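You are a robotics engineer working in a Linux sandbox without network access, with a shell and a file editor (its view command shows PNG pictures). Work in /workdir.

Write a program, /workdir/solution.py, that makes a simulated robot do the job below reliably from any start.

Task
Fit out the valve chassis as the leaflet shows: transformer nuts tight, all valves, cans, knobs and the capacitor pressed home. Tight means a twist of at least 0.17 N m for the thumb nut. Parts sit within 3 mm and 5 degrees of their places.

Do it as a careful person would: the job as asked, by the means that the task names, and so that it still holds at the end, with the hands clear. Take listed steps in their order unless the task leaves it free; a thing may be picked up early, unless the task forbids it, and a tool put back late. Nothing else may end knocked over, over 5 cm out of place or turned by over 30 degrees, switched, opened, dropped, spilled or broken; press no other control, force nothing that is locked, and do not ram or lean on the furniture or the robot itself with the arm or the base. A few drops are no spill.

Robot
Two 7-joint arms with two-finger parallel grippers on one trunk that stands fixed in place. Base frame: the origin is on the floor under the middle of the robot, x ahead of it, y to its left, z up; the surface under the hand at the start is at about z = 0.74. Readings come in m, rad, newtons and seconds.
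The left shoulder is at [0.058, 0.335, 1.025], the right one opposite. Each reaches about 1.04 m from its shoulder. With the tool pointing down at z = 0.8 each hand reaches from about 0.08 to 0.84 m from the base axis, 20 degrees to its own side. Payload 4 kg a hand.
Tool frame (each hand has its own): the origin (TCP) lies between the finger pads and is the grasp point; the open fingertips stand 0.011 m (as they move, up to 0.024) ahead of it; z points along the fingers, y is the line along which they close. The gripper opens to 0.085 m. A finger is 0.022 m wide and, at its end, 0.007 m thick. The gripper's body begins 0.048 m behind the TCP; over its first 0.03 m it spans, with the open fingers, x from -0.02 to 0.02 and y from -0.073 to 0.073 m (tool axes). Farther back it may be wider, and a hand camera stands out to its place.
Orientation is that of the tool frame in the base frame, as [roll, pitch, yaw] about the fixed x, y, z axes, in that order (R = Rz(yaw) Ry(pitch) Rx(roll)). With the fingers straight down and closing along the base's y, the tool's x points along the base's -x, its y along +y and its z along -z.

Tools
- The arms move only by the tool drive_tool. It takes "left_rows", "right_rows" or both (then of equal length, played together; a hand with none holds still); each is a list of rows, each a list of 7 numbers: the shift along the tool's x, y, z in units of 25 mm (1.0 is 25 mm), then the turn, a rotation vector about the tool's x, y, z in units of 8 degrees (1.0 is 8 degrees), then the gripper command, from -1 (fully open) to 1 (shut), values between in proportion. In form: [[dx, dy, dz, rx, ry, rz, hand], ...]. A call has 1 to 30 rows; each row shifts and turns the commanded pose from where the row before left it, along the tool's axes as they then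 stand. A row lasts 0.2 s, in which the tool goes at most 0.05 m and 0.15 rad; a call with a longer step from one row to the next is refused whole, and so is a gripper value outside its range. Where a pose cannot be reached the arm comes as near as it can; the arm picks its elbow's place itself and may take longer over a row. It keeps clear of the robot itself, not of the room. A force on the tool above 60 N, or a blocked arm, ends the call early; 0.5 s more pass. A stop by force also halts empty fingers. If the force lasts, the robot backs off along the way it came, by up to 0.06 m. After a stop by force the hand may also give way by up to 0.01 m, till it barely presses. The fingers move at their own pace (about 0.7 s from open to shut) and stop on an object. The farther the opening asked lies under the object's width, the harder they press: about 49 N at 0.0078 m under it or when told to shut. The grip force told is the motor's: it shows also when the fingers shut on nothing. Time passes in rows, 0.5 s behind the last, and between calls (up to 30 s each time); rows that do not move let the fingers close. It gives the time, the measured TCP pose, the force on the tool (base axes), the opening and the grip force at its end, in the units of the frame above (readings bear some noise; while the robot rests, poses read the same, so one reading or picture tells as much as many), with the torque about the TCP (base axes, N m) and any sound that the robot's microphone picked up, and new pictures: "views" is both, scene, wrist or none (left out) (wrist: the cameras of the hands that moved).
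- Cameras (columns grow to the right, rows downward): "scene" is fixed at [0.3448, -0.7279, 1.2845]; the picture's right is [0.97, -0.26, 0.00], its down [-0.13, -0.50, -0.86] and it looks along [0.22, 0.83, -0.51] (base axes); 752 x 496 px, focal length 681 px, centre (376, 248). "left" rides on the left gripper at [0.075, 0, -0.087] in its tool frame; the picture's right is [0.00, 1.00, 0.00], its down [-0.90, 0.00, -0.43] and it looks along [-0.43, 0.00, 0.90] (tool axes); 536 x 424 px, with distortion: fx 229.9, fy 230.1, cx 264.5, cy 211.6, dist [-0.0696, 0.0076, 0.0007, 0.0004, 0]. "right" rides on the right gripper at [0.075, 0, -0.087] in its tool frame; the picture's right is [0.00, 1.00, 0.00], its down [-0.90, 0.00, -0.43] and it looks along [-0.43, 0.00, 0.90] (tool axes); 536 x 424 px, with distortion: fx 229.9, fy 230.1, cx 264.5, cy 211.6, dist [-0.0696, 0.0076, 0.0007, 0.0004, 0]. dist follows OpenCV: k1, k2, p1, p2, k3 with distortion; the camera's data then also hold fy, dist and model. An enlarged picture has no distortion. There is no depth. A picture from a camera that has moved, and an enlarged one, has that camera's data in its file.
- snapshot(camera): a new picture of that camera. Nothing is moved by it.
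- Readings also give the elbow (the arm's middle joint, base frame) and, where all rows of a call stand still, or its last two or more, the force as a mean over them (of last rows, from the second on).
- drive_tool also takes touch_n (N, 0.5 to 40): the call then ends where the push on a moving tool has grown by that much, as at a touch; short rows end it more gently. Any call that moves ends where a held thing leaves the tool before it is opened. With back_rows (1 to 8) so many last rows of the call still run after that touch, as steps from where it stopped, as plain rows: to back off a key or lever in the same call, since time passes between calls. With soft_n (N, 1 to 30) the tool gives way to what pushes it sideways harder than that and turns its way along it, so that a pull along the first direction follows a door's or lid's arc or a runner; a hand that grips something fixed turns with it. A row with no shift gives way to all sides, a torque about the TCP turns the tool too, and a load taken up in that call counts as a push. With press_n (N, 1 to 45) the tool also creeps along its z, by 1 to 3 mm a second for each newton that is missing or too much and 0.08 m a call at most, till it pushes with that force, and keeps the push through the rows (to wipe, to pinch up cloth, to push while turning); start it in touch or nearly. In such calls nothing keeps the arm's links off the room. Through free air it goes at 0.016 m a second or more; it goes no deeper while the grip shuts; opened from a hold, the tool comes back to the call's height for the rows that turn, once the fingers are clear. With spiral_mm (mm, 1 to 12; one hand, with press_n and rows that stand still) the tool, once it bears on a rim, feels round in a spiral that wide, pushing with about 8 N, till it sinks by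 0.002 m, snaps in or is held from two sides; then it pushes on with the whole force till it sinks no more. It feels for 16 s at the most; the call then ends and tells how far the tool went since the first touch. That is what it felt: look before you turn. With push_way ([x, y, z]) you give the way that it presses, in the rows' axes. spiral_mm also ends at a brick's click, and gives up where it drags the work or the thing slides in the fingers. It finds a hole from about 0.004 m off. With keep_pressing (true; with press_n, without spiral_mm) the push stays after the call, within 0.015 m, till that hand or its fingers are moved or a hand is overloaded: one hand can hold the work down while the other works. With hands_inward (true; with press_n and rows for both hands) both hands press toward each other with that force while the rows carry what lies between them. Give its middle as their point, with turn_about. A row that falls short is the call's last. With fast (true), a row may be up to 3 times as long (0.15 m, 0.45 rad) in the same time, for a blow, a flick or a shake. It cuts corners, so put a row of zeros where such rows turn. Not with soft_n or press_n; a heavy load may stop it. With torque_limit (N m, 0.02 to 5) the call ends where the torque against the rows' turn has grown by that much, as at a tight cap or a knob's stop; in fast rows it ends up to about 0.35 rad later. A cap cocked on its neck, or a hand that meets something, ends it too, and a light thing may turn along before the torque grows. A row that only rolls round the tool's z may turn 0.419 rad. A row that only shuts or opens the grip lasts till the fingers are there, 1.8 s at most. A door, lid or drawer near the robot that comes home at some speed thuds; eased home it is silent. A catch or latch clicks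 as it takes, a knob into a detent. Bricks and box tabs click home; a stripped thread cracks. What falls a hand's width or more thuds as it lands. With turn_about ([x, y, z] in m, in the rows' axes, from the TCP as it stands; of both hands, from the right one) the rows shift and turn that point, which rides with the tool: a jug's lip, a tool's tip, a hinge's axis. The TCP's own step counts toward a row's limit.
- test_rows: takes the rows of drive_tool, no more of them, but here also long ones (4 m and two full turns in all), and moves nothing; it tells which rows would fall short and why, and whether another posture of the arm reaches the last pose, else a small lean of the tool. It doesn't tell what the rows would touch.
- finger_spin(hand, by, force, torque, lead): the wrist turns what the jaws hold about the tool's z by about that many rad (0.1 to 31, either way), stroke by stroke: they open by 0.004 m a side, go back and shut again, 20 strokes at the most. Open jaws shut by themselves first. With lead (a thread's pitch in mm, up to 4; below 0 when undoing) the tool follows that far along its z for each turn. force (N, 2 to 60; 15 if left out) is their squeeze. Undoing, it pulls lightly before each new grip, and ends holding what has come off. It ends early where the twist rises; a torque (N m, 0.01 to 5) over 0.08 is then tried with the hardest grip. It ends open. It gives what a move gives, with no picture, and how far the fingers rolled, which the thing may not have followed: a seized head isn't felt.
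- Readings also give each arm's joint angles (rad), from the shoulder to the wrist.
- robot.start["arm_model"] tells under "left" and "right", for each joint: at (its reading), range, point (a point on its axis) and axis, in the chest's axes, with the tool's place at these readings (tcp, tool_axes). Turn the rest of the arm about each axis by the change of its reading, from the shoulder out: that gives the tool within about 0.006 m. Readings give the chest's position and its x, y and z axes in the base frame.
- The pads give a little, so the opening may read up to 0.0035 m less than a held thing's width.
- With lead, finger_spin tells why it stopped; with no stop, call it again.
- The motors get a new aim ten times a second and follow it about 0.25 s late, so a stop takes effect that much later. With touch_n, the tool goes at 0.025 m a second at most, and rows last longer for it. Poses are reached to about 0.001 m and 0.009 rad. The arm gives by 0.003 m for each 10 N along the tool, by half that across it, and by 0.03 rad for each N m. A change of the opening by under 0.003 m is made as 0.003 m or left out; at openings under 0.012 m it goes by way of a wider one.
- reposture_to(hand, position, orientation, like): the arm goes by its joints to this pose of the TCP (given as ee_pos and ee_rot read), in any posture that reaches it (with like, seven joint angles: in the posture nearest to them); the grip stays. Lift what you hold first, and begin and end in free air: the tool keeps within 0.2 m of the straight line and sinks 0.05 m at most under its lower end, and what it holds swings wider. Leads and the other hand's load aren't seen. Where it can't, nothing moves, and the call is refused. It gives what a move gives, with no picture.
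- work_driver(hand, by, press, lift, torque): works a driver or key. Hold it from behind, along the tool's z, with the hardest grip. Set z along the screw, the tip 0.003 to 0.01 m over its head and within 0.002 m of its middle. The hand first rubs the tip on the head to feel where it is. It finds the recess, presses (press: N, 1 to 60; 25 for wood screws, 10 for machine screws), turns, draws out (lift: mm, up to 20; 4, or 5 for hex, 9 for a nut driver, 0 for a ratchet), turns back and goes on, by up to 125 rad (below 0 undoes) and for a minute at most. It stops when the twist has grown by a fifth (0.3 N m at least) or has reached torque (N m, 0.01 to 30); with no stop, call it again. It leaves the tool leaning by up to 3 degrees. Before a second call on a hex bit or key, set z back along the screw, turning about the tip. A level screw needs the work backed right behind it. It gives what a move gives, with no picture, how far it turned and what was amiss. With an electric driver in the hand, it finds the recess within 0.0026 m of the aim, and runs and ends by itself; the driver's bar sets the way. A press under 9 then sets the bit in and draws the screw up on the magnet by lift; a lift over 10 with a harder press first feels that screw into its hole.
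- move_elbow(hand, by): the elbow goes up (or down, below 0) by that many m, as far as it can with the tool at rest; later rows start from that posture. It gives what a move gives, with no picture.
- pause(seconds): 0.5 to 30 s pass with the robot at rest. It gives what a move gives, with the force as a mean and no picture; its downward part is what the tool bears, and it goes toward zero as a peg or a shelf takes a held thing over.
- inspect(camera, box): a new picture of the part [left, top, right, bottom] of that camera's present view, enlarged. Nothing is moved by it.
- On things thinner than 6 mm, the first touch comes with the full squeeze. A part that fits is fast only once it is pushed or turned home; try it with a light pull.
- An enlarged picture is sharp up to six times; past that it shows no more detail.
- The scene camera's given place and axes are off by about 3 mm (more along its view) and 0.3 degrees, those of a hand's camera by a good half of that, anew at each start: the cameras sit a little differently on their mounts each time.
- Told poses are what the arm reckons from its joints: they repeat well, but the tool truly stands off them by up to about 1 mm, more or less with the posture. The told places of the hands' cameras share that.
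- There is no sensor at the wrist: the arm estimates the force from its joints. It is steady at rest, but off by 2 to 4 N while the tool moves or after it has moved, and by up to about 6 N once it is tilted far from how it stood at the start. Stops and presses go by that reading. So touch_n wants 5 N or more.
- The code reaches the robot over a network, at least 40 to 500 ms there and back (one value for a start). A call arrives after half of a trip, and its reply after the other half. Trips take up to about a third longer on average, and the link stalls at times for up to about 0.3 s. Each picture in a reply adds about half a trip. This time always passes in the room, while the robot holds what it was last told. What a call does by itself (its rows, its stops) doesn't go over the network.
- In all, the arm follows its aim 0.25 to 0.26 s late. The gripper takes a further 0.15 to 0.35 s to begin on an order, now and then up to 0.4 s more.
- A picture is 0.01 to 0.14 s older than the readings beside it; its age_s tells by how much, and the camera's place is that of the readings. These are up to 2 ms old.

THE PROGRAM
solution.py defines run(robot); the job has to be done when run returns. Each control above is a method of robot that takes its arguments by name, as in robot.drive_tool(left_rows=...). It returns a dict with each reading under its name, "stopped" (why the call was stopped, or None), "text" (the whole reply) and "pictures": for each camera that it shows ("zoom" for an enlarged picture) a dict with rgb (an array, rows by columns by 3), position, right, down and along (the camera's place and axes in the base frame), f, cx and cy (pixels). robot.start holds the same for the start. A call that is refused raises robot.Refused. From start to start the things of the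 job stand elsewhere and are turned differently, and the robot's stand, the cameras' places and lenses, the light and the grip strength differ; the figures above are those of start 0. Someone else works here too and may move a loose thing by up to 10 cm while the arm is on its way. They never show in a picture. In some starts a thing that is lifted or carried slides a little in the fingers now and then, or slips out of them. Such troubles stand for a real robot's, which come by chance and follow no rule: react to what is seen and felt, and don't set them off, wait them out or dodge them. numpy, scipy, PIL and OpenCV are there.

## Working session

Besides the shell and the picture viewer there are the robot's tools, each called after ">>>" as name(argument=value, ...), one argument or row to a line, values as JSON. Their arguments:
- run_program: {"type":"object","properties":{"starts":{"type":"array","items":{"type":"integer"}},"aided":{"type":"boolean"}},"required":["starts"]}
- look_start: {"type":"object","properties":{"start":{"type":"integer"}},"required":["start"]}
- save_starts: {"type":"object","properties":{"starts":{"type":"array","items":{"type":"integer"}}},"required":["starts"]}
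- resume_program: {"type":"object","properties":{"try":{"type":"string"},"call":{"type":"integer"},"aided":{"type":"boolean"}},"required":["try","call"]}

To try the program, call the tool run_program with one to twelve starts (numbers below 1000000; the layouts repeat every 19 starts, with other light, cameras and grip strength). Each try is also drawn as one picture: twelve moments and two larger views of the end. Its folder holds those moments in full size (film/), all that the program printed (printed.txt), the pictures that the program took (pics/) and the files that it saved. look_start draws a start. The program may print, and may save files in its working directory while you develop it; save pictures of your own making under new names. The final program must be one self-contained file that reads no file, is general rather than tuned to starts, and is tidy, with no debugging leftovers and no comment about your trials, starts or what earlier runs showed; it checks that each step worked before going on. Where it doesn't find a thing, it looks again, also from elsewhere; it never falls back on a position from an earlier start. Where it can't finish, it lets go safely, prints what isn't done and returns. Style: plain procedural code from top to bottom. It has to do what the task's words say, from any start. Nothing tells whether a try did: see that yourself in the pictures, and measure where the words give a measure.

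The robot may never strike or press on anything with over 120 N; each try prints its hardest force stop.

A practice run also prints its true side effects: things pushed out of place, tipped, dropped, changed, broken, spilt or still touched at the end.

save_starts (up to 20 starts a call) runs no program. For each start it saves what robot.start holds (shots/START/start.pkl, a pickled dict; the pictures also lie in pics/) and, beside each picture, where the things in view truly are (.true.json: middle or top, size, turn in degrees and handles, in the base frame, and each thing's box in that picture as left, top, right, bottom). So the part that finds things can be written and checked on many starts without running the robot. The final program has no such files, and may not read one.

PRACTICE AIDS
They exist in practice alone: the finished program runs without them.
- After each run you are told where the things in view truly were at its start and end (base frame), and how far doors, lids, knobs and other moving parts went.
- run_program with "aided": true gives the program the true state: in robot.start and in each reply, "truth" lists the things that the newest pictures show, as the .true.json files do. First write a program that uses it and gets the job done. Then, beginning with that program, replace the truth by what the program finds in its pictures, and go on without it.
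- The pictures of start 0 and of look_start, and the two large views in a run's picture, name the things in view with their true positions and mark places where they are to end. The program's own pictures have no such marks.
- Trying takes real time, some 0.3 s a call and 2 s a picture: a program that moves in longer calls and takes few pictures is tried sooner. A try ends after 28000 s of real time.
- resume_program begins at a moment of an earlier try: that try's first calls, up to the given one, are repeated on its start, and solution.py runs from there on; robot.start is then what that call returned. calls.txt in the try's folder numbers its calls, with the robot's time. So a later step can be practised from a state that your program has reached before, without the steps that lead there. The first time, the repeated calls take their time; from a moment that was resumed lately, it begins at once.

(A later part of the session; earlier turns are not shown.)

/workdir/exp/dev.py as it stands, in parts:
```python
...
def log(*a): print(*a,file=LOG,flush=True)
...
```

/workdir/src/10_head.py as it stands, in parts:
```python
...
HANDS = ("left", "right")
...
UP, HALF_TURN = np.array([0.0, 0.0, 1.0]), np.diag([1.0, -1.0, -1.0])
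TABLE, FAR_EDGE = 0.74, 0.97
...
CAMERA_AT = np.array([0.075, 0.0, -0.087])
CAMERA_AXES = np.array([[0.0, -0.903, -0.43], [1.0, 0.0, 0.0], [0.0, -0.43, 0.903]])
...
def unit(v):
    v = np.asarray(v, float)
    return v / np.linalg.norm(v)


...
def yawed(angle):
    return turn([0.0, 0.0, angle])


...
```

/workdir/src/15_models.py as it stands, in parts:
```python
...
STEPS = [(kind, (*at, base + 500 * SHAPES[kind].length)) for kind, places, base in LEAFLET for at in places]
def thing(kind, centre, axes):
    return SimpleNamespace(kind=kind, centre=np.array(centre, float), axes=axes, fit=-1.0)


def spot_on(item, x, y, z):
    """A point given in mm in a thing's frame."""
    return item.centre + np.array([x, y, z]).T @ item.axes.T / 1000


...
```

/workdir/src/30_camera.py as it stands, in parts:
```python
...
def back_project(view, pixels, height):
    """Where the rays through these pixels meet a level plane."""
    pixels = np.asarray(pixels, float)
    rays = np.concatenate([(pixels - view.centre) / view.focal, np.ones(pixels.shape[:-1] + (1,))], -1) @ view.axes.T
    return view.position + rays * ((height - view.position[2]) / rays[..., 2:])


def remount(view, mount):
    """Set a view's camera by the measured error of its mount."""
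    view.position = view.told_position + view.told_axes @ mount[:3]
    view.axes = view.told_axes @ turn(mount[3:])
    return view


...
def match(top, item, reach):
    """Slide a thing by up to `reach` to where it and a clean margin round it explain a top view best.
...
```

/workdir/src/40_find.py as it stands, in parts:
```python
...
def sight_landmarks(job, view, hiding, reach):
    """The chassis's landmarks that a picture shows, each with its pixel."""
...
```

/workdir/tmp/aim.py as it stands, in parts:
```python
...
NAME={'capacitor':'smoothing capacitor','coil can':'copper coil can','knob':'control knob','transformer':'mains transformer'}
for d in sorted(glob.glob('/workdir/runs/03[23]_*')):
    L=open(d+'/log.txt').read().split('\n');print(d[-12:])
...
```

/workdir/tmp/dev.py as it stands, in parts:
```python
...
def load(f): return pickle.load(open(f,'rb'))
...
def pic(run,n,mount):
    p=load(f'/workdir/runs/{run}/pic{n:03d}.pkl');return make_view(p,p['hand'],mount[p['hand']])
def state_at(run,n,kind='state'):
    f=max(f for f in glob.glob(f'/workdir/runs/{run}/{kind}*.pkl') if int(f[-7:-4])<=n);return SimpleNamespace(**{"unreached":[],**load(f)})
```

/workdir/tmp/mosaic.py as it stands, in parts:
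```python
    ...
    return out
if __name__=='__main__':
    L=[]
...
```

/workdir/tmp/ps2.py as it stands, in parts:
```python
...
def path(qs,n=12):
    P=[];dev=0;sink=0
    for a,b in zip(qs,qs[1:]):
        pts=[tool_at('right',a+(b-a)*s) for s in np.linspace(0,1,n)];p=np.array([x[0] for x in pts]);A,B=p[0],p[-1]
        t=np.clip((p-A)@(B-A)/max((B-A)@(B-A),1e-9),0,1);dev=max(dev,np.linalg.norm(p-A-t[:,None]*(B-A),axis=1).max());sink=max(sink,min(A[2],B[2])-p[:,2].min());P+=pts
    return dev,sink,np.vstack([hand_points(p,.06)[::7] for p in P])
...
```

```bash
cd /workdir; grep -n "calibration_views" runs/032_start304/log.txt runs/032_start311/log.txt | cut -c1-420; sed -i 's/03\[23\]_\*/032_*/' tmp/aim.py; python3 tmp/aim.py | grep -A22 "start304\|start311"; python3 -c "
import pickle
p=pickle.load(open('runs/032_start304/pic033.pkl','rb'));print({k:v for k,v in p.items() if k!='rgb'})"
```

```text
runs/032_start304/log.txt:29:29 36.4 survey>calibration_views>travel drive 13  L [0.457  0.0881 0.9659] F[0.7, 0.0, -1.6] w0.0604 g0.0 J[ 0.73  0.44  0.28  1.57 -0.13  1.14 -1.86] R [ 0.4393 -0.4601  0.9799] F[-0.2, -0.4, 0.4] w0.0604 g0.0 J[-0.18  0.29  0.2   1.75 -0.06  1.12  0.4 ]  
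runs/032_start304/log.txt:30:30 survey>calibration_views>look PIC left
runs/032_start304/log.txt:31:31 42.8 survey>calibration_views>travel drive 28  L [0.4935 0.1612 0.9657] F[-1.1, 0.5, -1.9] w0.0604 g0.0 J[-0.01  0.51 -0.59  1.55  0.3   1.17  1.73]  
runs/032_start304/log.txt:32:32 survey>calibration_views>look PIC left
runs/032_start304/log.txt:33:33 47.6 survey>calibration_views>travel drive 20  L [0.4396 0.5397 0.9794] F[-0.8, 1.3, -1.7] w0.0604 g0.0 J[-0.48  0.36  0.04  1.64 -0.02  1.15  0.53] R [0.503  0.114  0.9652] F[-0.3, 0.5, 0.0] w0.0604 g0.0 J[ 0.62  0.9  -0.48  0.8   0.37  1.52  1.8 ]  
runs/032_start304/log.txt:34:34 survey>calibration_views>look PIC right
runs/032_start304/log.txt:35:35 54.9 survey>calibration_views>travel drive 28  R [0.4419 0.1688 0.9658] F[-0.3, -1.4, 1.1] w0.0604 g0.1 J[ 1.01  0.85  0.27  0.83 -0.2   1.49 -1.87]  
runs/032_start304/log.txt:36:36 survey>calibration_views>look PIC right
runs/032_start311/log.txt:28:28 32.8 survey>calibration_views>travel drive 13  L [0.4761 0.1466 0.965 ] F[-0.8, 2.9, 2.0] w0.0604 g0.1 J[ 0.7   0.43  0.41  1.61 -0.18  1.14 -1.8 ] R [ 0.44   -0.4603  0.9794] F[0.4, -1.9, 0.2] w0.0604 g0.1 J[-0.16  0.29  0.22  1.75 -0.07  1.11  0.41]  
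runs/032_start311/log.txt:29:29 survey>calibration_views>look PIC left
runs/032_start311/log.txt:30:30 39.2 survey>calibration_views>travel drive 28  L [0.5028 0.2236 0.9659] F[-1.6, 0.5, 1.7] w0.0604 g0.1 J[-0.04  0.45 -0.41  1.58  0.2   1.14  1.82]  
runs/032_start311/log.txt:31:31 survey>calibration_views>look PIC left
runs/032_start311/log.txt:32:32 44.2 survey>calibration_views>travel drive 21  L [0.4398 0.5398 0.9796] F[-0.7, 1.5, 1.6] w0.0604 g0.1 J[-0.38  0.36  0.17  1.64 -0.07  1.15  0.57] R [0.5031 0.1575 0.9645] F[-0.2, -2.2, -0.1] w0.0604 g0.0 J[ 0.66  0.87 -0.47  0.85  0.37  1.36  1.79]  
runs/032_start311/log.txt:33:33 survey>calibration_views>look PIC right
runs/032_start311/log.txt:34:34 50.6 survey>calibration_views>travel drive 28  R [0.4396 0.2083 0.9661] F[0.4, -1.3, -0.2] w0.0604 g0.1 J[ 1.07  0.83  0.29  0.87 -0.22  1.34 -1.85]  
runs/032_start311/log.txt:35:35 survey>calibration_views>look PIC right
032_start304
   44 left  transformer    socket err [ 0.7 -0.9]  hold err [-0.8 -0.4]  total [-0.  -1.3] 0
   57 left  nut            socket err [ 0.  -0.1]  hold err -  total - 
   78 left  nut            socket err [-0.5 -0.3]  hold err -  total - 
  104 right capacitor      socket err [-3.6  1.1]  hold err [ 0.1 -0.9]  total [-3.5  0.2] 0
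  196 right capacitor      socket err [-3.6  1.2]  hold err [-0.5 -0.5]  total [-4.1  0.7] 0
  258 left  large valve    socket err [-0.3  0.5]  hold err [0.5 0. ]  total [0.2 0.5] 1
  277 left  tall valve     socket err [-0.4  0.5]  hold err [0.1 0. ]  total [-0.3  0.5] 1
  331 right tall valve     socket err [-2.1  0.7]  hold err [0.4 0.2]  total [-1.7  0.9] 0
  350 left  tall valve     socket err [-1.1  0.8]  hold err [ 0.8 -0.1]  total [-0.2  0.7] 1
  372 right small valve    socket err [-3.1  0.1]  hold err [-0.  -0.4]  total [-3.1 -0.3] 1
  392 right small valve    socket err [-3.2  0.8]  hold err [ 0.2 -0.2]  total [-3.   0.6] 1
  422 left  small valve    socket err [-1.2  0.8]  hold err [ 1.2 -0. ]  total [-0.   0.7] 2
  445 right screening can  socket err [-2.2 -0.5]  hold err [-0.4 -0.4]  total [-2.6 -0.9] 0
  469 right screening can  socket err [-2.4 -0. ]  hold err [-0.  -0.8]  total [-2.4 -0.8] 0
  494 left  screening can  socket err [-1.   0.7]  hold err [0.7 0.2]  total [-0.3  1. ] 0
  516 right coil can       socket err [-1.9  1.1]  hold err [-0.7 -0.6]  total [-2.6  0.5] 1
  573 right coil can       socket err [-0.9 -1.8]  hold err [0.  0.4]  total [-0.9 -1.4] 180
032_start306
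   43 left  transformer    socket err [ 0.1 -1. ]  hold err [0.5 1. ]  total [ 0.6 -0. ] 0
   56 left  nut            socket err [-0.3  0.1]  hold err -  total - 
   75 left  nut            socket err [-0.5  0.2]  hold err -  total - 
  102 right capacitor      socket err [0.9 0. ]  hold err [0.5 0.3]  total [1.5 0.3] 0
--
032_start311
   43 left  transformer    socket err [0.9 0.2]  hold err [-0.7 -0.8]  total [ 0.3 -0.5] 0
   56 left  nut            socket err [-0.   0.4]  hold err -  total - 
  155 left  nut            socket err [-0.3  0.1]  hold err -  total - 
  187 right capacitor      socket err [ 0.8 -2.7]  hold err [-0.7  0.4]  total [ 0.1 -2.3] 0
  242 left  large valve    socket err [-0.5  0. ]  hold err [ 0.4 -1. ]  total [-0.1 -0.9] 3
  270 left  tall valve     socket err [-0.4  0. ]  hold err [ 0.  -0.5]  total [-0.4 -0.4] 1
  289 left  tall valve     socket err [-0.6 -0.2]  hold err [-0.   0.9]  total [-0.6  0.7] 1
  308 left  tall valve     socket err [-0.7 -0.5]  hold err [ 0.4 -0.3]  total [-0.4 -0.8] 0
  328 left  small valve    socket err [-0.4  0.6]  hold err [0.6 0.6]  total [0.2 1.2] 2
  347 left  small valve    socket err [-0.8  0.1]  hold err [ 0.9 -0.3]  total [ 0.1 -0.2] 1
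  369 left  small valve    socket err [-0.7  1. ]  hold err [0.7 0.1]  total [-0.1  1.1] 1
  390 left  screening can  socket err [-0.5 -0.3]  hold err [-0.   0.2]  total [-0.5 -0.1] 0
  412 left  screening can  socket err [-0.4  0.1]  hold err [ 1.1 -0.4]  total [ 0.7 -0.4] 0
  482 left  screening can  socket err [-0.7  0.5]  hold err [-0.3 -0.2]  total [-1.   0.4] 0
  506 right coil can       socket err [-1.6 -2.4]  hold err [0.3 0.8]  total [-1.3 -1.6] 1
  545 left  coil can       socket err [-0.6  0.3]  hold err [0.6 0.1]  total [-0.   0.3] 0
  559 left  knob           socket err [-0.4  1.2]  hold err -  total - 
  573 left  knob           socket err [-0.2  0.1]  hold err [-1.7 -0. ]  total [-1.9  0. ] 0Traceback (most recent call last):
  File "<string>", line 3, in <module>
    p=pickle.load(open('runs/032_start304/pic033.pkl','rb'));print({k:v for k,v in p.items() if k!='rgb'})
                  ~~~~^^^^^^^^^^^^^^^^^^^^^^^^^^^^^^^^^^^^^
FileNotFoundError: [Errno 2] No such file or directory: 'runs/032_start304/pic033.pkl'
```

```bash
cd /workdir; ls runs/030_start210 | grep -v "pic\|state" | head -20; ls runs/030_start210/pics | head; cat tmp/evalall_ctx12.txt; for d in runs/02[5-9]_* runs/03[023]_*; do echo -n "$(basename $d):$(ls $d/survey*.pkl 2>/dev/null | wc -l) "; done
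```

```text
calls.txt
film
film.png
log.txt
printed.txt
solution.py
survey035.pkl
survey278.pkl
000_left.json
000_left.png
000_right.json
000_right.png
000_scene.json
000_scene.png
003_zoom.json
003_zoom.png
004_zoom.json
004_zoom.png
025_start120:0 025_start121:0 025_start122:0 025_start123:0 025_start2:0 025_start21:0 025_start22:0 025_start55:0 026_start55:0 027_start55:0 028_start55:0 028_start56:9 029_start200:0 029_start201:1 029_start202:1 029_start203:1 029_start204:2 029_start205:12 029_start206:3 029_start207:2 029_start208:2 029_start209:1 030_start210:2 030_start211:3 030_start212:1 030_start213:1 030_start214:2 030_start215:2 030_start216:1 030_start217:10 030_start218:2 030_start219:1 030_start224:2 032_start300:4 032_start301:1 032_start304:14 032_start306:1 032_start309:2 032_start311:5 033_start320:8 033_start321:6 033_start322:12 033_start323:6 
```

>>> save_starts(
  starts=[201,202,203,204,205,206,207,208,209,210,211,212,213,214,215,216,217,218,219,224],
)

```text
shots/201: start.pkl, pics/000_scene.true.json, pics/000_right.true.json, pics/000_left.true.json
shots/202: start.pkl, pics/000_scene.true.json, pics/000_right.true.json, pics/000_left.true.json
shots/203: start.pkl, pics/000_scene.true.json, pics/000_right.true.json, pics/000_left.true.json
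shots/204: start.pkl, pics/000_scene.true.json, pics/000_right.true.json, pics/000_left.true.json
shots/205: start.pkl, pics/000_scene.true.json, pics/000_right.true.json, pics/000_left.true.json
shots/206: start.pkl, pics/000_scene.true.json, pics/000_right.true.json, pics/000_left.true.json
shots/207: start.pkl, pics/000_scene.true.json, pics/000_right.true.json, pics/000_left.true.json
shots/208: start.pkl, pics/000_scene.true.json, pics/000_right.true.json, pics/000_left.true.json
shots/209: start.pkl, pics/000_scene.true.json, pics/000_right.true.json, pics/000_left.true.json
shots/210: start.pkl, pics/000_scene.true.json, pics/000_right.true.json, pics/000_left.true.json
shots/211: start.pkl, pics/000_scene.true.json, pics/000_right.true.json, pics/000_left.true.json
shots/212: start.pkl, pics/000_scene.true.json, pics/000_right.true.json, pics/000_left.true.json
shots/213: start.pkl, pics/000_scene.true.json, pics/000_right.true.json, pics/000_left.true.json
shots/214: start.pkl, pics/000_scene.true.json, pics/000_right.true.json, pics/000_left.true.json
shots/215: start.pkl, pics/000_scene.true.json, pics/000_right.true.json, pics/000_left.true.json
shots/216: start.pkl, pics/000_scene.true.json, pics/000_right.true.json, pics/000_left.true.json
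shots/217: start.pkl, pics/000_scene.true.json, pics/000_right.true.json, pics/000_left.true.json
shots/218: start.pkl, pics/000_scene.true.json, pics/000_right.true.json, pics/000_left.true.json
shots/219: start.pkl, pics/000_scene.true.json, pics/000_right.true.json, pics/000_left.true.json
shots/224: start.pkl, pics/000_scene.true.json, pics/000_right.true.json, pics/000_left.true.json
```

```bash
cd /workdir; cat > tmp/calcache.py <<'EOF'
exec(open('/workdir/tmp/dev.py').read())
import re,os
def slim(v): return SimpleNamespace(hand=v.hand,focal=v.focal,centre=v.centre,told_position=v.told_position,told_axes=v.told_axes)
out={}
for d in sorted(glob.glob('/workdir/runs/029_*')+glob.glob('/workdir/runs/03[023]_*')):
    S=sorted(glob.glob(d+'/survey*.pkl'))
    if not S: continue
    run=os.path.basename(d);j=SimpleNamespace(**load(S[0]));j.fitted=[];c0=thing('chassis',j.chassis.centre,j.chassis.axes)
    cal=[]
    for v in j.views:
        remount(v,j.mount[v.hand]);s=sight_landmarks(j,v,(),0.008)
        if s: cal.append((slim(v),*map(np.array,zip(*s))))
    hov=[];L=open(d+'/log.txt').read().split('\n');n=None
    for i,l in enumerate(L):
        if 'approach>look PIC' in l: n=int(l.split()[0])
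        m=re.match(r'  home \[(.*?)\] chassis \[(.*?)\] (\S+)',l)
        if not m: continue
        ch=thing('chassis',np.array(m[2].split(),float),yawed(np.radians(float(m[3]))))
        if np.linalg.norm(ch.centre-c0.centre)>.006: break
        st=state_at(run,n);k=len(st.fitted)
        if run.startswith('033'): place=[STEPS[i] for i in (3,8,11,14)][k][1]
        else: place=STEPS[k][1]
        st.chassis=ch;v=pic(run,n,j.mount);s=sight_landmarks(st,v,(),0.008)
        if len(s)>=2: hov.append((n,place,slim(v),*map(np.array,zip(*s))))
    out[run]=dict(chassis=c0,mount=j.mount,cal=cal,hov=hov);print(run,len(cal),len(hov),flush=True)
pickle.dump(out,open('/workdir/tmp/calcache.pkl','wb'))
EOF
python3 tmp/calcache.py; cat tmp/evalall_ctx12.txt; ls shots/201 shots/201/pics
```

```text
029_start201 12 18
029_start202 13 18
029_start203 10 18
029_start204 9 18
029_start205 10 14
029_start206 9 18
029_start207 11 16
029_start208 11 18
029_start209 9 18
030_start210 10 18
030_start211 10 18
030_start212 11 18
030_start213 9 18
030_start214 11 18
030_start215 8 18
030_start216 8 18
030_start217 10 18
030_start218 10 18
030_start219 10 18
030_start224 10 18
032_start300 10 18
032_start301 9 18
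032_start304 8 17
032_start306 10 18
032_start309 11 18
032_start311 8 18
033_start320 9 6
033_start321 10 5
033_start322 11 0
033_start323 8 5
0 t25 N18  r0.6 r0.6 rev  
1 t26 N18  r0.3 r1.4 rev  
2 t26 N18  r0.2 r0.2 rev  
3 t26 N18  r0.2 r0.9 rev  
4 t26 N18  r0.2 r0.6 rev  
5 t26 N18  r1.1 r1.7 rev  
6 t28 N18  r0.6 r0.5 rev  
7 t27 N18  r0.5 r1.4 rev  
8 t29 N18  r0.4 r0.8 rev  
9 t27 N18  r0.4 r0.4 rev  
Traceback (most recent call last):
  File "/workdir/tmp/evalnew.py", line 22, in <module>
    r,n=a.split(':');run=glob.glob(f'/workdir/runs/*{r}')[-1].split('/')[-1];j=state_at(run,int(n),'survey');i=int(run.split('start')[1])%19
                                                                               ~~~~~~~~^^^^^^^^^^^^^^^^^^^^^
  File "<string>", line 23, in state_at
ValueError: max() iterable argument is empty
10 t26 N18  r0.1 r0.2 rev  
11 t27 N18  r0.3 r0.2 rev  
12 t25 N18  r1.0 r0.9 rev  
13 t25 N18  r0.5 r0.5 rev  
14 t26 N18  r0.5 r2.3 rev  
15 t26 N18  r0.6 r0.2 rev  | small valve [ 0.68 -0.14  0.75] -> small valve d4 a6 f0.48 
16 t26 N18  r0.4 r1.1 rev  
17 t27 N18  r0.0 r0.3 rev  | large valve [ 0.48 -0.38  0.76] -> large valve d7 a4 f0.63 
18 t28 N18  r0.6 r1.0 rev  
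Traceback (most recent call last):
  File "/workdir/tmp/evalnew.py", line 22, in <module>
    r,n=a.split(':');run=glob.glob(f'/workdir/runs/*{r}')[-1].split('/')[-1];j=state_at(run,int(n),'survey');i=int(run.split('start')[1])%19
                                                                               ~~~~~~~~^^^^^^^^^^^^^^^^^^^^^
  File "<string>", line 23, in state_at
ValueError: max() iterable argument is empty
shots/201:
pics
start.pkl

shots/201/pics:
000_left.json
000_left.png
000_left.true.json
000_right.json
000_right.png
000_right.true.json
000_scene.json
000_scene.png
000_scene.true.json
```

```bash
cd /workdir; python3 -c "
import json
T=json.load(open('shots/201/pics/000_scene.true.json'));print(type(T));print([t for t in (T if isinstance(T,list) else T['things']) if 'chassis' in t['name']])"
cat > tmp/calcmp.py <<'EOF'
exec(open('/workdir/tmp/dev.py').read())
import json,os
C=load('/workdir/tmp/calcache.pkl')
def truth(run):
    s=run.split('start')[1];f=f'/workdir/shots/{s}/pics/000_scene.true.json'
    if run[:3] in('032','033'): T=load(sorted(glob.glob(f'/workdir/runs/{run}/truth*.pkl'))[11])
    else: T=json.load(open(f))
    t=[t for t in T if 'chassis' in t['name']]
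    return np.array(t[0]['centre'][:2]) if t else None
def solve(seen,ch,mount,calibrate,mode=None):
    ch=thing('chassis',ch.centre,ch.axes);centre,axes=ch.centre,ch.axes;told=np.vstack([m for _,m,_ in seen]);doubt=np.where(np.abs(told[:,0])==149,.001,.0005)
    which=np.concatenate([[i]*len(m) for i,(_,m,_) in enumerate(seen)]);hnd=np.array([HANDS.index(seen[i][0].hand) for i in which]);box=[mount]
    mode=mode or {}
    def misses(g):
        ch.centre,ch.axes=centre+[g[0],g[1],0],yawed(g[2])@axes
        if calibrate: box[0]=dict(zip(HANDS,g[3:15].reshape(2,6)))
        f=np.vstack([back_project(remount(v,box[0][v.hand]),p,TABLE+m[:,2:]/1000) for v,m,p in seen])
        r=(f-spot_on(ch,*told.T))[:,:2]
        if 'view' in mode: r=r+g[15:15+2*len(seen)].reshape(-1,2)[which]
        if 'hand' in mode: r=r+g[-4:].reshape(-1,2)[hnd]
        return (r/doubt[:,None]).ravel()
    spread=np.r_[.002,.002,.005,([mode.get('t',.002)]*3+[mode.get('r',.003)]*3)*2*calibrate,[mode.get('view')]*(2*len(seen)*('view' in mode)),[mode.get('hand')]*(4*('hand' in mode))].astype(float)
    if mode.get('gauss'):
        f=lambda g:(lambda m:np.r_[m/(1+m*m)**.25,g/spread])(misses(g));a=least_squares(f,0*spread,x_scale=spread).x
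    else: a=least_squares(lambda g:np.r_[misses(g),g/spread],0*spread,x_scale=spread,loss='soft_l1').x
    misses(a);return ch,box[0]
def evaluate(mode,verbose=False):
    E=[];W=[]
    for run,c in C.items():
        t=truth(run)
        if t is None or not c['hov'] or np.linalg.norm(t-c['chassis'].centre[:2])>.005: continue
        if mode=='none': ch,mount=c['chassis'],{h:np.zeros(6) for h in HANDS}
        else: ch,mount=solve(c['cal'],c['chassis'],None,True,mode)
        ref=thing('chassis',[*t,.74],c['chassis'].axes);e=[]
        for n,place,v,m,p in c['hov']:
            ch,_=solve([(v,m,p)],ch,mount,False);d=(spot_on(ch,*place)-spot_on(ref,*place))*1000
            x=unit(-v.told_axes[:,1]*[1,1,0]);e.append((HANDS.index(v.hand),d@x,d@np.cross(-UP,x),d[0],d[1]))
        e=np.array(e);E.append(e);w=[np.linalg.norm(e[e[:,0]==h,1:3].mean(0)) for h in(0,1) if (e[:,0]==h).any()];W+=w
        if verbose: print(run,*[f'{HANDS[h]} n{(e[:,0]==h).sum()} {np.round(e[e[:,0]==h,1:3].mean(0),1)}' for h in(0,1) if (e[:,0]==h).any()])
    E=np.vstack(E);r=np.hypot(E[:,1],E[:,2])
    print(mode,'n',len(r),'rms %.2f p90 %.2f p98 %.2f max %.2f'%(np.sqrt((r**2).mean()),*np.percentile(r,[90,98,100])),'mean',np.round(E[:,1:].mean(0),2),'worst hands',np.round(sorted(W)[-5:],1),flush=True)
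if __name__=='__main__':
    evaluate({},True);evaluate('none')
    for m in ({'gauss':1},{'gauss':1,'view':.0005},{'gauss':1,'view':.001},{'view':.001},{'gauss':1,'view':.0004,'hand':.001},{'gauss':1,'view':.0004,'hand':.001,'t':.0015},{'gauss':1,'hand':.001},{'hand':.001}): evaluate(m)
EOF
python3 tmp/calcmp.py
```

```text
<class 'dict'>
[{'name': 'valve chassis', 'centre': [0.528, 0.115, 0.785], 'size': [0.3, 0.16, 0.091], 'yaw': -65.0, 'tilt': 0, 'foot_top_z': [0.74, 0.831], 'box': [295, 236, 443, 347]}]Traceback (most recent call last):
  File "/workdir/tmp/calcmp.py", line 43, in <module>
    evaluate({},True);evaluate('none')
    ~~~~~~~~^^^^^^^^^
  File "/workdir/tmp/calcmp.py", line 30, in evaluate
    t=truth(run)
  File "/workdir/tmp/calcmp.py", line 8, in truth
    t=[t for t in T if 'chassis' in t['name']]
                                    ~^^^^^^^^
TypeError: string indices must be integers, not 'str'
```

```bash
cd /workdir; sed -i "s/else: T=json.load(open(f))/else: T=json.load(open(f))['things']/" tmp/calcmp.py; OMP_NUM_THREADS=1 python3 tmp/calcmp.py
```

```text
029_start201 left n14 [-0.3  0.1] right n4 [ 0.5 -0.4]
029_start202 left n15 [-0.2 -0.6] right n3 [ 0.7 -0.1]
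029_start203 left n10 [ 0.7 -0. ] right n8 [-0.6  0.3]
029_start204 left n12 [-0.   0.1] right n6 [-0.5 -0.1]
029_start205 left n11 [-1.1 -1.1] right n3 [-0.6 -0.5]
029_start206 left n13 [-3.1  0.3] right n5 [ 0.3 -2.8]
029_start207 left n10 [-0.1  0.5] right n6 [-0.6 -0.7]
029_start208 left n15 [-0.2  0.6] right n3 [-0.4 -0.4]
029_start209 left n11 [-0.5 -0.5] right n7 [ 0.1 -1.4]
030_start210 left n13 [-0.2  0.6] right n5 [-0.5  0.4]
030_start211 left n15 [-0.5  0.4] right n3 [-1.5 -1. ]
030_start212 left n13 [ 0.2 -0.9] right n5 [-1.2 -0.3]
030_start213 left n11 [-0.3 -0.2] right n7 [-0.6  0.7]
030_start214 left n13 [-0.4 -0. ] right n5 [ 0.3 -1.4]
030_start215 left n15 [-0.3  0.6] right n3 [-1.1 -0.2]
030_start216 left n16 [-0.6 -0.3] right n2 [0.1 0.2]
030_start217 left n12 [-0.9 -0.5] right n6 [-0.7 -1.9]
030_start218 left n14 [0.2 0.1] right n4 [-0.7 -0.8]
030_start219 left n12 [-0.4 -0. ] right n6 [-1.3 -0.2]
030_start224 left n12 [1.1 2.2] right n6 [-0.3  1.8]
032_start300 left n12 [-0.9  0.7] right n6 [-1.   0.6]
032_start301 left n12 [-0.9  0.5] right n6 [-0.2 -0.1]
032_start304 left n8 [-0.8 -0.1] right n9 [-2.1 -0.1]
032_start306 left n15 [-0.5 -0.1] right n3 [ 0.8 -0.1]
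032_start309 left n13 [-0.1 -0.3] right n5 [ 1.  -1.1]
032_start311 left n16 [-0.3  0.3] right n2 [-1.2 -2.4]
033_start320 left n4 [-0.2  1.4] right n2 [-0.6  2.5]
033_start321 left n4 [0.1 0. ] right n1 [-0.7 -1.3]
033_start323 left n1 [0.2 1.3] right n4 [0.7 1.3]
{} n 477 rms 1.33 p90 2.12 p98 3.25 max 4.55 mean [-0.42 -0.   -0.44  0.03] worst hands [2.4 2.5 2.7 2.8 3.1]
none n 477 rms 2.33 p90 3.61 p98 4.46 max 5.35 mean [-0.2   0.03 -0.5  -0.05] worst hands [3.6 3.7 3.8 4.1 4.3]
{'gauss': 1} n 477 rms 1.30 p90 2.09 p98 3.21 max 4.34 mean [-0.4  -0.   -0.44  0.03] worst hands [2.3 2.4 2.5 2.8 2.9]
{'gauss': 1, 'view': 0.0005} n 477 rms 1.26 p90 2.00 p98 3.17 max 4.27 mean [-0.41  0.03 -0.46  0.02] worst hands [2.2 2.3 2.7 2.9 3.1]
{'gauss': 1, 'view': 0.001} n 477 rms 1.25 p90 1.89 p98 3.16 max 4.23 mean [-0.4   0.03 -0.47  0.03] worst hands [2.1 2.2 2.8 2.8 3.1]
{'view': 0.001} n 477 rms 1.25 p90 1.88 p98 3.17 max 4.28 mean [-0.41  0.04 -0.48  0.03] worst hands [2.2 2.2 2.8 2.9 3.3]
{'gauss': 1, 'view': 0.0004, 'hand': 0.001} n 477 rms 1.27 p90 1.96 p98 3.25 max 4.37 mean [-0.41  0.03 -0.46  0.01] worst hands [2.  2.3 2.8 2.8 3. ]
{'gauss': 1, 'view': 0.0004, 'hand': 0.001, 't': 0.0015} n 477 rms 1.26 p90 1.95 p98 3.24 max 4.33 mean [-0.4   0.03 -0.46  0.  ] worst hands [2.  2.3 2.8 2.9 2.9]
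{'gauss': 1, 'hand': 0.001} n 477 rms 1.27 p90 1.99 p98 3.21 max 4.31 mean [-0.41  0.03 -0.46  0.  ] worst hands [2.  2.3 2.8 2.8 3. ]
{'hand': 0.001} n 477 rms 1.27 p90 1.98 p98 3.24 max 4.34 mean [-0.42  0.03 -0.46  0.01] worst hands [2.  2.2 2.8 2.9 3. ]
```

```bash
cd /workdir; cat > tmp/calcmp2.py <<'EOF'
exec(open('/workdir/tmp/calcmp.py').read().split("if __name__")[0])
for k in ('029_start206','030_start224','033_start320'): del C[k]
evaluate({});evaluate({'view':.001},True)
for m in ({'view':.0007},{'view':.0015},{'gauss':1,'view':.001},{'gauss':1,'view':.001,'t':.0015,'r':.004},{'gauss':1,'view':.0007,'hand':.001}): evaluate(m)
EOF
OMP_NUM_THREADS=1 python3 tmp/calcmp2.py
```

```text
{} n 435 rms 1.08 p90 1.68 p98 2.31 max 3.33 mean [-0.39 -0.09 -0.39  0.08] worst hands [1.6 1.8 2.  2.1 2.7]
029_start201 left n14 [-0.3 -0.1] right n4 [ 0.2 -0.4]
029_start202 left n15 [ 0.  -0.7] right n3 [ 0.9 -0.3]
029_start203 left n10 [0.4 0.3] right n8 [-0.4  0.4]
029_start204 left n12 [-0.4  0.1] right n6 [-0.5  0.1]
029_start205 left n11 [-0.9 -1.1] right n3 [-0.6 -0.4]
029_start207 left n10 [-0.2  0.3] right n6 [-0.5 -0.4]
029_start208 left n15 [-0.4  0.5] right n3 [-0.5 -0.5]
029_start209 left n11 [-1.1 -0.3] right n7 [ 0.7 -1.6]
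030_start210 left n13 [-0.2  0.5] right n5 [-0.8  0.4]
030_start211 left n15 [-0.7  0.6] right n3 [-1.3 -0.8]
030_start212 left n13 [ 0.  -0.1] right n5 [-0.9 -0.3]
030_start213 left n11 [-0.  -0.1] right n7 [-0.4  0.5]
030_start214 left n13 [-0.4 -0.2] right n5 [ 0.4 -1.3]
030_start215 left n15 [-0.2  0.7] right n3 [-1.  -0.2]
030_start216 left n16 [-0.5 -0.1] right n2 [0.3 0.1]
030_start217 left n12 [-1.1 -0.3] right n6 [-0.4 -1.8]
030_start218 left n14 [-0.   0.2] right n4 [-0.3 -0.6]
030_start219 left n12 [-0.5  0.2] right n6 [-0.9 -0.3]
032_start300 left n12 [-0.8  0.6] right n6 [-1.   0.3]
032_start301 left n12 [-0.8  0.6] right n6 [-0.3 -0.3]
032_start304 left n8 [-0.9  0.2] right n9 [-1.4 -0. ]
032_start306 left n15 [-0.4 -0.1] right n3 [ 0.5 -0.3]
032_start309 left n13 [-0.1 -0.4] right n5 [ 0.9 -0.9]
032_start311 left n16 [-0.3  0.5] right n2 [-0.4 -3.3]
033_start321 left n4 [-0.2 -0.2] right n1 [-0.7 -1. ]
033_start323 left n1 [0.1 1.1] right n4 [0.5 1.2]
{'view': 0.001} n 435 rms 1.03 p90 1.58 p98 2.10 max 3.77 mean [-0.37 -0.04 -0.42  0.09] worst hands [1.4 1.5 1.7 1.9 3.3]
{'view': 0.0007} n 435 rms 1.03 p90 1.59 p98 2.10 max 3.77 mean [-0.38 -0.04 -0.42  0.08] worst hands [1.5 1.6 1.6 1.9 3.3]
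{'view': 0.0015} n 435 rms 1.03 p90 1.54 p98 2.19 max 3.85 mean [-0.35 -0.05 -0.41  0.1 ] worst hands [1.4 1.5 1.8 1.9 3.4]
{'gauss': 1, 'view': 0.001} n 435 rms 1.02 p90 1.57 p98 2.03 max 3.48 mean [-0.37 -0.04 -0.41  0.08] worst hands [1.5 1.5 1.6 1.9 3.1]
{'gauss': 1, 'view': 0.001, 't': 0.0015, 'r': 0.004} n 435 rms 1.02 p90 1.57 p98 2.06 max 3.54 mean [-0.34 -0.05 -0.39  0.08] worst hands [1.4 1.6 1.6 1.9 3.2]
{'gauss': 1, 'view': 0.0007, 'hand': 0.001} n 435 rms 1.03 p90 1.60 p98 2.08 max 3.15 mean [-0.37 -0.05 -0.4   0.06] worst hands [1.6 1.6 1.6 2.  2.8]
```

```bash
cd /workdir; cat > tmp/calraw.py <<'EOF'
exec(open('/workdir/tmp/calcmp.py').read().split("if __name__")[0])
for run,hand in [a.split(':') for a in sys.argv[1:]]:
    c=C[run];ref=thing('chassis',[*truth(run),.74],c['chassis'].axes);print(run,ref.centre,c['chassis'].centre)
    for tag,v,m,p in [('cal',*s) for s in c['cal']]+[(h[0],*h[2:]) for h in c['hov']]:
        if v.hand!=hand: continue
        remount(v,np.zeros(6));P=spot_on(ref,*m.T);r=(back_project(v,p,TABLE+m[:,2:]/1000)-P)*1000
        x=unit(-v.told_axes[:,1]*[1,1,0]);y=np.cross(-UP,x);rel=(P-v.told_position)
        A=np.zeros((2*len(P),4));q=np.column_stack([(P-P.mean(0))@x,(P-P.mean(0))@y]);A[::2,0]=1;A[1::2,1]=1;A[::2,2]=-q[:,1];A[1::2,2]=q[:,0];A[::2,3]=q[:,0];A[1::2,3]=q[:,1]
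        s=np.linalg.lstsq(A,np.column_stack([r@x,r@y]).ravel(),rcond=None)[0]
        print(tag,'cam',np.round(v.told_position,2),'x',np.round(x[:2],2),'tilt',np.round(v.told_axes[2,1],2),'n',len(m),'at',np.round([rel.mean(0)@x,rel.mean(0)@y],2),'err tool',np.round(s[:2],1),'base',np.round(r.mean(0)[:2],1),'rot/scale mrad',np.round(s[2:],0))
EOF
python3 tmp/calraw.py 032_start311:right 032_start304:right 030_start217:right 029_start209:right 032_start311:left
```

```text
032_start311 [0.514 0.19  0.74 ] [0.5137 0.1896 0.74  ]
cal cam [0.42 0.18 1.05] x [-0.92  0.39] tilt 0.47 n 11 at [-0.09  0.04] err tool [ 4.9 -1.4] base [-5.   0.6] rot/scale mrad [-3.  7.]
cal cam [0.47 0.14 1.05] x [ 0.58 -0.81] tilt 0.46 n 10 at [-0.02 -0.07] err tool [ 2.1 -0.3] base [ 1.5 -1.5] rot/scale mrad [-4.  6.]
187 cam [0.44 0.2  1.  ] x [0.54 0.84] tilt 0.43 n 9 at [0.01 0.07] err tool [ 3.2 -3.7] base [-1.4  4.7] rot/scale mrad [-1.  8.]
506 cam [0.57 0.22 1.05] x [0.89 0.45] tilt 0.3 n 9 at [-0.07  0.04] err tool [ 1.4 -2.7] base [0.1 3.1] rot/scale mrad [0. 4.]
032_start304 [0.501 0.113 0.74 ] [0.5001 0.1131 0.74  ]
cal cam [ 0.66 -0.03  1.1 ] x [0.89 0.45] tilt 0.43 n 8 at [-0.05 -0.12] err tool [ 0.3 -0.4] base [0.1 0.5] rot/scale mrad [-1.  9.]
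cal cam [0.43 0.14 1.05] x [-0.93  0.37] tilt 0.43 n 9 at [-0.07 -0.02] err tool [ 3.3 -1.3] base [-3.6  0. ] rot/scale mrad [-6.  3.]
cal cam [0.48 0.1  1.05] x [ 0.5  -0.87] tilt 0.43 n 9 at [-0.01 -0.01] err tool [2.7 1.6] base [-0.1 -3.1] rot/scale mrad [-3.  5.]
104 cam [0.43 0.17 1.  ] x [0.64 0.77] tilt 0.43 n 10 at [-0.   0.1] err tool [1.2 0.7] base [1.3 0.5] rot/scale mrad [-8.  9.]
196 cam [0.43 0.17 1.  ] x [0.65 0.76] tilt 0.43 n 10 at [-0.   0.1] err tool [1.2 0.8] base [1.4 0.4] rot/scale mrad [-7. 10.]
331 cam [0.64 0.15 1.07] x [0.94 0.34] tilt 0.3 n 5 at [-0.04  0.04] err tool [0.8 0.2] base [0.8 0.1] rot/scale mrad [-5.  8.]
372 cam [0.51 0.19 1.03] x [0.65 0.76] tilt 0.43 n 12 at [-0.07  0.06] err tool [0.7 0.2] base [0.6 0.4] rot/scale mrad [-6.  5.]
392 cam [0.6  0.14 1.03] x [0.82 0.57] tilt 0.44 n 9 at [-0.06  0.02] err tool [0.2 0.5] base [ 0.5 -0.3] rot/scale mrad [-3.  2.]
445 cam [0.51 0.19 1.04] x [0.65 0.76] tilt 0.43 n 8 at [-0.06  0.08] err tool [0.6 0.4] base [0.7 0.2] rot/scale mrad [-5.  6.]
469 cam [0.6  0.14 1.04] x [0.82 0.57] tilt 0.43 n 7 at [-0.07  0.02] err tool [0.1 0.5] base [ 0.4 -0.4] rot/scale mrad [-5.  1.]
516 cam [0.57 0.12 1.04] x [1.   0.08] tilt 0.43 n 8 at [-0.06  0.04] err tool [0.6 1.5] base [ 0.8 -1.5] rot/scale mrad [-4.  4.]
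573 cam [0.53 0.14 1.03] x [-0.57  0.82] tilt 0.43 n 5 at [-0.07 -0.02] err tool [ 2.  -1.5] base [-2.4  0.8] rot/scale mrad [-1.  8.]
030_start217 [0.59 0.   0.74] [0.5891 0.0006 0.74  ]
cal cam [ 0.45 -0.02  1.1 ] x [0.79 0.62] tilt 0.43 n 3 at [0.   0.11] err tool [ 2.1 -1.5] base [0.7 2.5] rot/scale mrad [-6. -3.]
cal cam [ 0.66 -0.03  1.1 ] x [0.89 0.45] tilt 0.43 n 14 at [-0.07 -0.01] err tool [ 1.7 -1.8] base [0.7 2.3] rot/scale mrad [-4. -1.]
cal cam [ 0.66 -0.24  1.1 ] x [0.99 0.15] tilt 0.43 n 5 at [-0.06 -0.13] err tool [ 1.7 -1.5] base [1.4 1.7] rot/scale mrad [2. 3.]
cal cam [ 0.57 -0.01  1.05] x [-0.75  0.67] tilt 0.43 n 12 at [-0.04 -0.01] err tool [ 3.9 -1.1] base [-3.6  1.8] rot/scale mrad [-5. -2.]
cal cam [ 0.6  -0.07  1.05] x [ 0.18 -0.98] tilt 0.43 n 12 at [-0.04  0.01] err tool [1.7 0.1] base [ 0.2 -1.7] rot/scale mrad [-4. -3.]
104 cam [0.59 0.16 1.  ] x [0.71 0.71] tilt 0.43 n 10 at [-0.1   0.14] err tool [ 1.7 -2.9] base [-0.8  3.3] rot/scale mrad [-11.  -3.]
165 cam [ 0.69 -0.02  1.05] x [0.71 0.7 ] tilt 0.42 n 11 at [-0.09 -0.07] err tool [ 1.3 -3. ] base [-1.2  3.1] rot/scale mrad [-21.   2.]
265 cam [ 0.66 -0.1   1.03] x [0.97 0.26] tilt 0.43 n 7 at [-0.07 -0.06] err tool [ 0.9 -2.3] base [0.3 2.4] rot/scale mrad [-9.  0.]
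331 cam [ 0.66 -0.1   1.04] x [0.97 0.25] tilt 0.43 n 5 at [-0.06 -0.06] err tool [ 0.9 -2.3] base [0.3 2.4] rot/scale mrad [-9. -0.]
353 cam [0.55 0.07 1.04] x [-0.5   0.86] tilt 0.43 n 7 at [-0.1  -0.03] err tool [ 2.2 -2.6] base [-3.3  0.6] rot/scale mrad [-8.  8.]
431 cam [ 0.62 -0.02  1.03] x [0.5  0.87] tilt 0.43 n 5 at [-0.07 -0.02] err tool [ 2.3 -2.8] base [-1.3  3.4] rot/scale mrad [-10.   0.]
029_start209 [0.501 0.113 0.74 ] [0.5006 0.1143 0.74  ]
cal cam [ 0.66 -0.03  1.1 ] x [0.89 0.45] tilt 0.43 n 7 at [-0.06 -0.11] err tool [ 2.5 -4.6] base [0.2 5.2] rot/scale mrad [ 2. 12.]
cal cam [0.43 0.14 1.05] x [-0.93  0.38] tilt 0.43 n 10 at [-0.07 -0.01] err tool [ 4.5 -0.5] base [-4.4  1.2] rot/scale mrad [-1.  6.]
cal cam [0.48 0.1  1.05] x [ 0.5  -0.87] tilt 0.43 n 9 at [-0.02 -0.01] err tool [ 0.9 -1.4] base [ 1.6 -0.1] rot/scale mrad [-1.  3.]
102 cam [0.43 0.17 1.  ] x [0.64 0.76] tilt 0.43 n 10 at [-0.   0.1] err tool [ 3.7 -2.8] base [0.2 4.6] rot/scale mrad [-2.  7.]
206 cam [0.51 0.19 1.03] x [0.65 0.76] tilt 0.44 n 12 at [-0.07  0.07] err tool [ 3.2 -3.2] base [-0.3  4.5] rot/scale mrad [-2.  4.]
227 cam [0.6  0.14 1.03] x [0.82 0.57] tilt 0.43 n 9 at [-0.07  0.02] err tool [ 2.6 -3.4] base [0.2 4.3] rot/scale mrad [-2.  6.]
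280 cam [0.51 0.19 1.04] x [0.65 0.76] tilt 0.43 n 9 at [-0.07  0.09] err tool [ 3.1 -3. ] base [-0.2  4.3] rot/scale mrad [-4.  4.]
302 cam [0.6  0.14 1.04] x [0.82 0.57] tilt 0.43 n 7 at [-0.07  0.02] err tool [ 2.5 -3.3] base [0.2 4.2] rot/scale mrad [-1.  5.]
343 cam [0.57 0.12 1.04] x [1.   0.09] tilt 0.43 n 8 at [-0.06  0.04] err tool [ 1.5 -3. ] base [1.3 3.1] rot/scale mrad [0. 3.]
365 cam [0.53 0.14 1.04] x [-0.57  0.82] tilt 0.43 n 5 at [-0.07 -0.02] err tool [ 4.9 -2. ] base [-4.4  2.9] rot/scale mrad [-1.  4.]
032_start311 [0.514 0.19  0.74 ] [0.5137 0.1896 0.74  ]
cal cam [0.66 0.35 1.1 ] x [1.   0.03] tilt 0.43 n 7 at [-0.08  0.13] err tool [3.2 3.6] base [ 3.3 -3.6] rot/scale mrad [-6. 16.]
cal cam [0.51 0.35 1.09] x [1.   0.04] tilt 0.54 n 2 at [-0.09  0.09] err tool [3.3 2.9] base [ 3.4 -2.8] rot/scale mrad [-7. 11.]
cal cam [0.5  0.11 1.09] x [ 0.89 -0.45] tilt 0.54 n 8 at [-0.07 -0.05] err tool [3.7 1.1] base [ 2.8 -2.7] rot/scale mrad [-2. 11.]
cal cam [0.66 0.14 1.1 ] x [ 0.95 -0.31] tilt 0.43 n 13 at [-0.08 -0.02] err tool [2.2 2. ] base [ 1.4 -2.6] rot/scale mrad [-7. 13.]
cal cam [0.48 0.22 1.05] x [0.01 1.  ] tilt 0.43 n 13 at [-0.05  0.04] err tool [3.1 2.3] base [2.3 3. ] rot/scale mrad [-3. 17.]
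cal cam [0.46 0.16 1.05] x [-0.61 -0.79] tilt 0.43 n 11 at [-0.07 -0.06] err tool [3.3 0.4] base [-2.3 -2.4] rot/scale mrad [-4. 15.]
43 cam [0.4  0.11 0.91] x [-0.05 -1.  ] tilt 0.82 n 3 at [-0.12 -0.1 ] err tool [4.9 0.1] base [-0.4 -4.8] rot/scale mrad [-6.  6.]
56 cam [0.48 0.17 0.96] x [ 0.95 -0.31] tilt 0.43 n 4 at [-0.05  0.01] err tool [2.9 2.4] base [ 2.  -3.2] rot/scale mrad [ 0. 26.]
155 cam [0.48 0.22 0.96] x [ 0.95 -0.3 ] tilt 0.43 n 3 at [-0.03  0.05] err tool [3.3 3. ] base [ 2.3 -3.9] rot/scale mrad [-3. 25.]
242 cam [0.55 0.22 1.03] x [ 0.95 -0.31] tilt 0.43 n 10 at [-0.01  0.05] err tool [3.5 2.7] base [ 2.5 -3.6] rot/scale mrad [-1. 19.]
270 cam [0.61 0.22 1.04] x [ 0.95 -0.3 ] tilt 0.42 n 14 at [-0.04  0.05] err tool [2.8 2.6] base [ 1.9 -3.3] rot/scale mrad [ 4. 18.]
289 cam [0.66 0.24 1.05] x [ 1.   -0.05] tilt 0.43 n 10 at [-0.06  0.06] err tool [2.4 2.6] base [ 2.3 -2.7] rot/scale mrad [ 1. 19.]
308 cam [0.71 0.23 1.04] x [ 1.   -0.05] tilt 0.43 n 9 at [-0.13  0.06] err tool [0.7 2.3] base [ 0.6 -2.3] rot/scale mrad [-8. 30.]
328 cam [0.51 0.12 1.03] x [ 0.46 -0.89] tilt 0.43 n 10 at [-0.02 -0.04] err tool [3.2 1.4] base [ 0.2 -3.5] rot/scale mrad [ 1. 17.]
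347 cam [0.63 0.16 1.03] x [ 0.95 -0.31] tilt 0.44 n 9 at [-0.03  0.01] err tool [2.7 1.9] base [ 2.  -2.6] rot/scale mrad [-3. 17.]
369 cam [0.68 0.13 1.03] x [ 0.67 -0.74] tilt 0.43 n 10 at [-0.1   0.07] err tool [1.1 3.8] base [-2.1 -3.4] rot/scale mrad [ 5. 22.]
390 cam [0.51 0.13 1.03] x [ 0.45 -0.89] tilt 0.44 n 7 at [-0.01 -0.03] err tool [3.5 0.9] base [ 0.8 -3.5] rot/scale mrad [ 2. 19.]
412 cam [0.59 0.12 1.04] x [ 0.46 -0.89] tilt 0.43 n 9 at [-0.04  0.01] err tool [2.8 2. ] base [-0.5 -3.4] rot/scale mrad [ 2. 15.]
482 cam [0.68 0.13 1.04] x [ 0.67 -0.74] tilt 0.43 n 9 at [-0.1   0.08] err tool [1.5 3.5] base [-1.6 -3.5] rot/scale mrad [ 5. 21.]
545 cam [0.65 0.14 1.03] x [ 0.84 -0.55] tilt 0.43 n 6 at [-0.05  0.02] err tool [2.5 2.2] base [ 0.9 -3.2] rot/scale mrad [ 0. 20.]
559 cam [0.56 0.06 1.  ] x [ 0.45 -0.89] tilt 0.43 n 6 at [-0.08 -0.03] err tool [2.3 2.5] base [-1.2 -3.2] rot/scale mrad [-2. 17.]
573 cam [0.64 0.06 1.01] x [ 0.45 -0.89] tilt 0.43 n 6 at [-0.11  0.03] err tool [1.6 2.6] base [-1.6 -2.6] rot/scale mrad [ 1. 19.]
```

```bash
cd /workdir; cat > tmp/calcmp3.py <<'EOF'
exec(open('/workdir/tmp/calcmp.py').read().split("if __name__")[0])
def eff(m,d=.235):
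    v=SimpleNamespace(told_position=CAMERA_AT,told_axes=CAMERA_AXES);remount(v,m);P=np.array([0.0,0,d-.087]);ray=v.axes@(CAMERA_AXES.T@(P-CAMERA_AT));return 1000*(v.position+ray*(P[2]-v.position[2])/ray[2]-P)[:2]
M={'full':{'gauss':1,'view':.0005,'hand':.0015},'now':{},'view':{'view':.001},'hand':{'hand':.0015},'ghand':{'gauss':1,'hand':.0015},'softfull':{'view':.0005,'hand':.0015}}
R={k:np.array([[eff(m[h]) for h in HANDS] for m in (solve(c['cal'],c['chassis'],None,True,mode)[1] for c in C.values())]) for k,mode in M.items()}
for k in M:
    d=np.linalg.norm(R[k]-R['full'],axis=2);print(k,'rms',np.sqrt((d**2).mean(0)).round(2),'max',d.max(0).round(2),'own rms',np.sqrt((R[k]**2).mean((0,1))).round(2),'mean',R[k].mean(0).round(2).ravel())
for i,run in enumerate(C):
    if run[:3]=='032': print(run,{k:np.round(R[k][i]-R['now'][i],1).ravel() for k in ('full','hand')})
EOF
OMP_NUM_THREADS=1 python3 tmp/calcmp3.py; python3 tmp/aim.py > tmp/aim.txt; python3 - <<'EOF'
import re,numpy as np
cur=None;D={}
for l in open('/workdir/tmp/aim.txt'):
    if l.startswith('032'): cur=l.strip();continue
    m=re.search(r'(left|right).*total \[(.*?)\] (\d+)',l)
    if m and int(m[3])<10: D.setdefault((cur,m[1]),[]).append(np.array(m[2].split(),float))
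for k,v in D.items(): print(k,len(v),np.mean(v,0).round(1))
EOF
```

```text
full rms [0. 0.] max [0. 0.] own rms [1.37 1.2 ] mean [-0.08 -0.02 -0.09  0.55]
now rms [0.26 0.35] max [0.76 0.77] own rms [1.41 1.29] mean [-0.05 -0.05 -0.14  0.53]
view rms [0.16 0.26] max [0.27 0.99] own rms [1.31 1.19] mean [-0.11  0.01 -0.02  0.49]
hand rms [0.12 0.12] max [0.29 0.27] own rms [1.39 1.22] mean [-0.07 -0.01 -0.12  0.55]
ghand rms [0.09 0.11] max [0.17 0.26] own rms [1.39 1.22] mean [-0.06 -0.02 -0.11  0.56]
softfull rms [0.05 0.03] max [0.1  0.07] own rms [1.38 1.2 ] mean [-0.09 -0.   -0.1   0.53]
032_start300 {'full': array([ 0. , -0.1, -0.1, -0.2]), 'hand': array([ 0.1, -0.1, -0. , -0.2])}
032_start301 {'full': array([ 0.1,  0. , -0. , -0.2]), 'hand': array([ 0.1, -0. , -0. , -0.2])}
032_start304 {'full': array([-0.1,  0.2,  0.7,  0.1]), 'hand': array([-0.1,  0.2,  0.6,  0.1])}
032_start306 {'full': array([ 0. , -0.2, -0.1, -0.1]), 'hand': array([ 0. , -0.2, -0.1, -0.2])}
032_start309 {'full': array([-0. , -0. , -0.1,  0.2]), 'hand': array([-0. , -0. , -0.1,  0.3])}
032_start311 {'full': array([-0. ,  0.2,  0.5,  0.6]), 'hand': array([-0.2,  0. ,  0.3,  0.6])}
('032_start300', 'left') 10 [-0.4 -0.4]
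('032_start300', 'right') 5 [ 0.1 -0.4]
('032_start301', 'left') 9 [-0.8  0.6]
('032_start301', 'right') 6 [-0.3 -0.5]
('032_start304', 'left') 6 [-0.1  0.3]
('032_start304', 'right') 8 [-2.9  0.1]
('032_start306', 'left') 12 [-0.6  0.3]
('032_start306', 'right') 3 [1.4 0. ]
('032_start309', 'left') 10 [-0.5 -0.3]
('032_start309', 'right') 5 [ 1.2 -0.7]
('032_start311', 'left') 13 [-0.3  0. ]
('032_start311', 'right') 2 [-0.6 -2. ]
```

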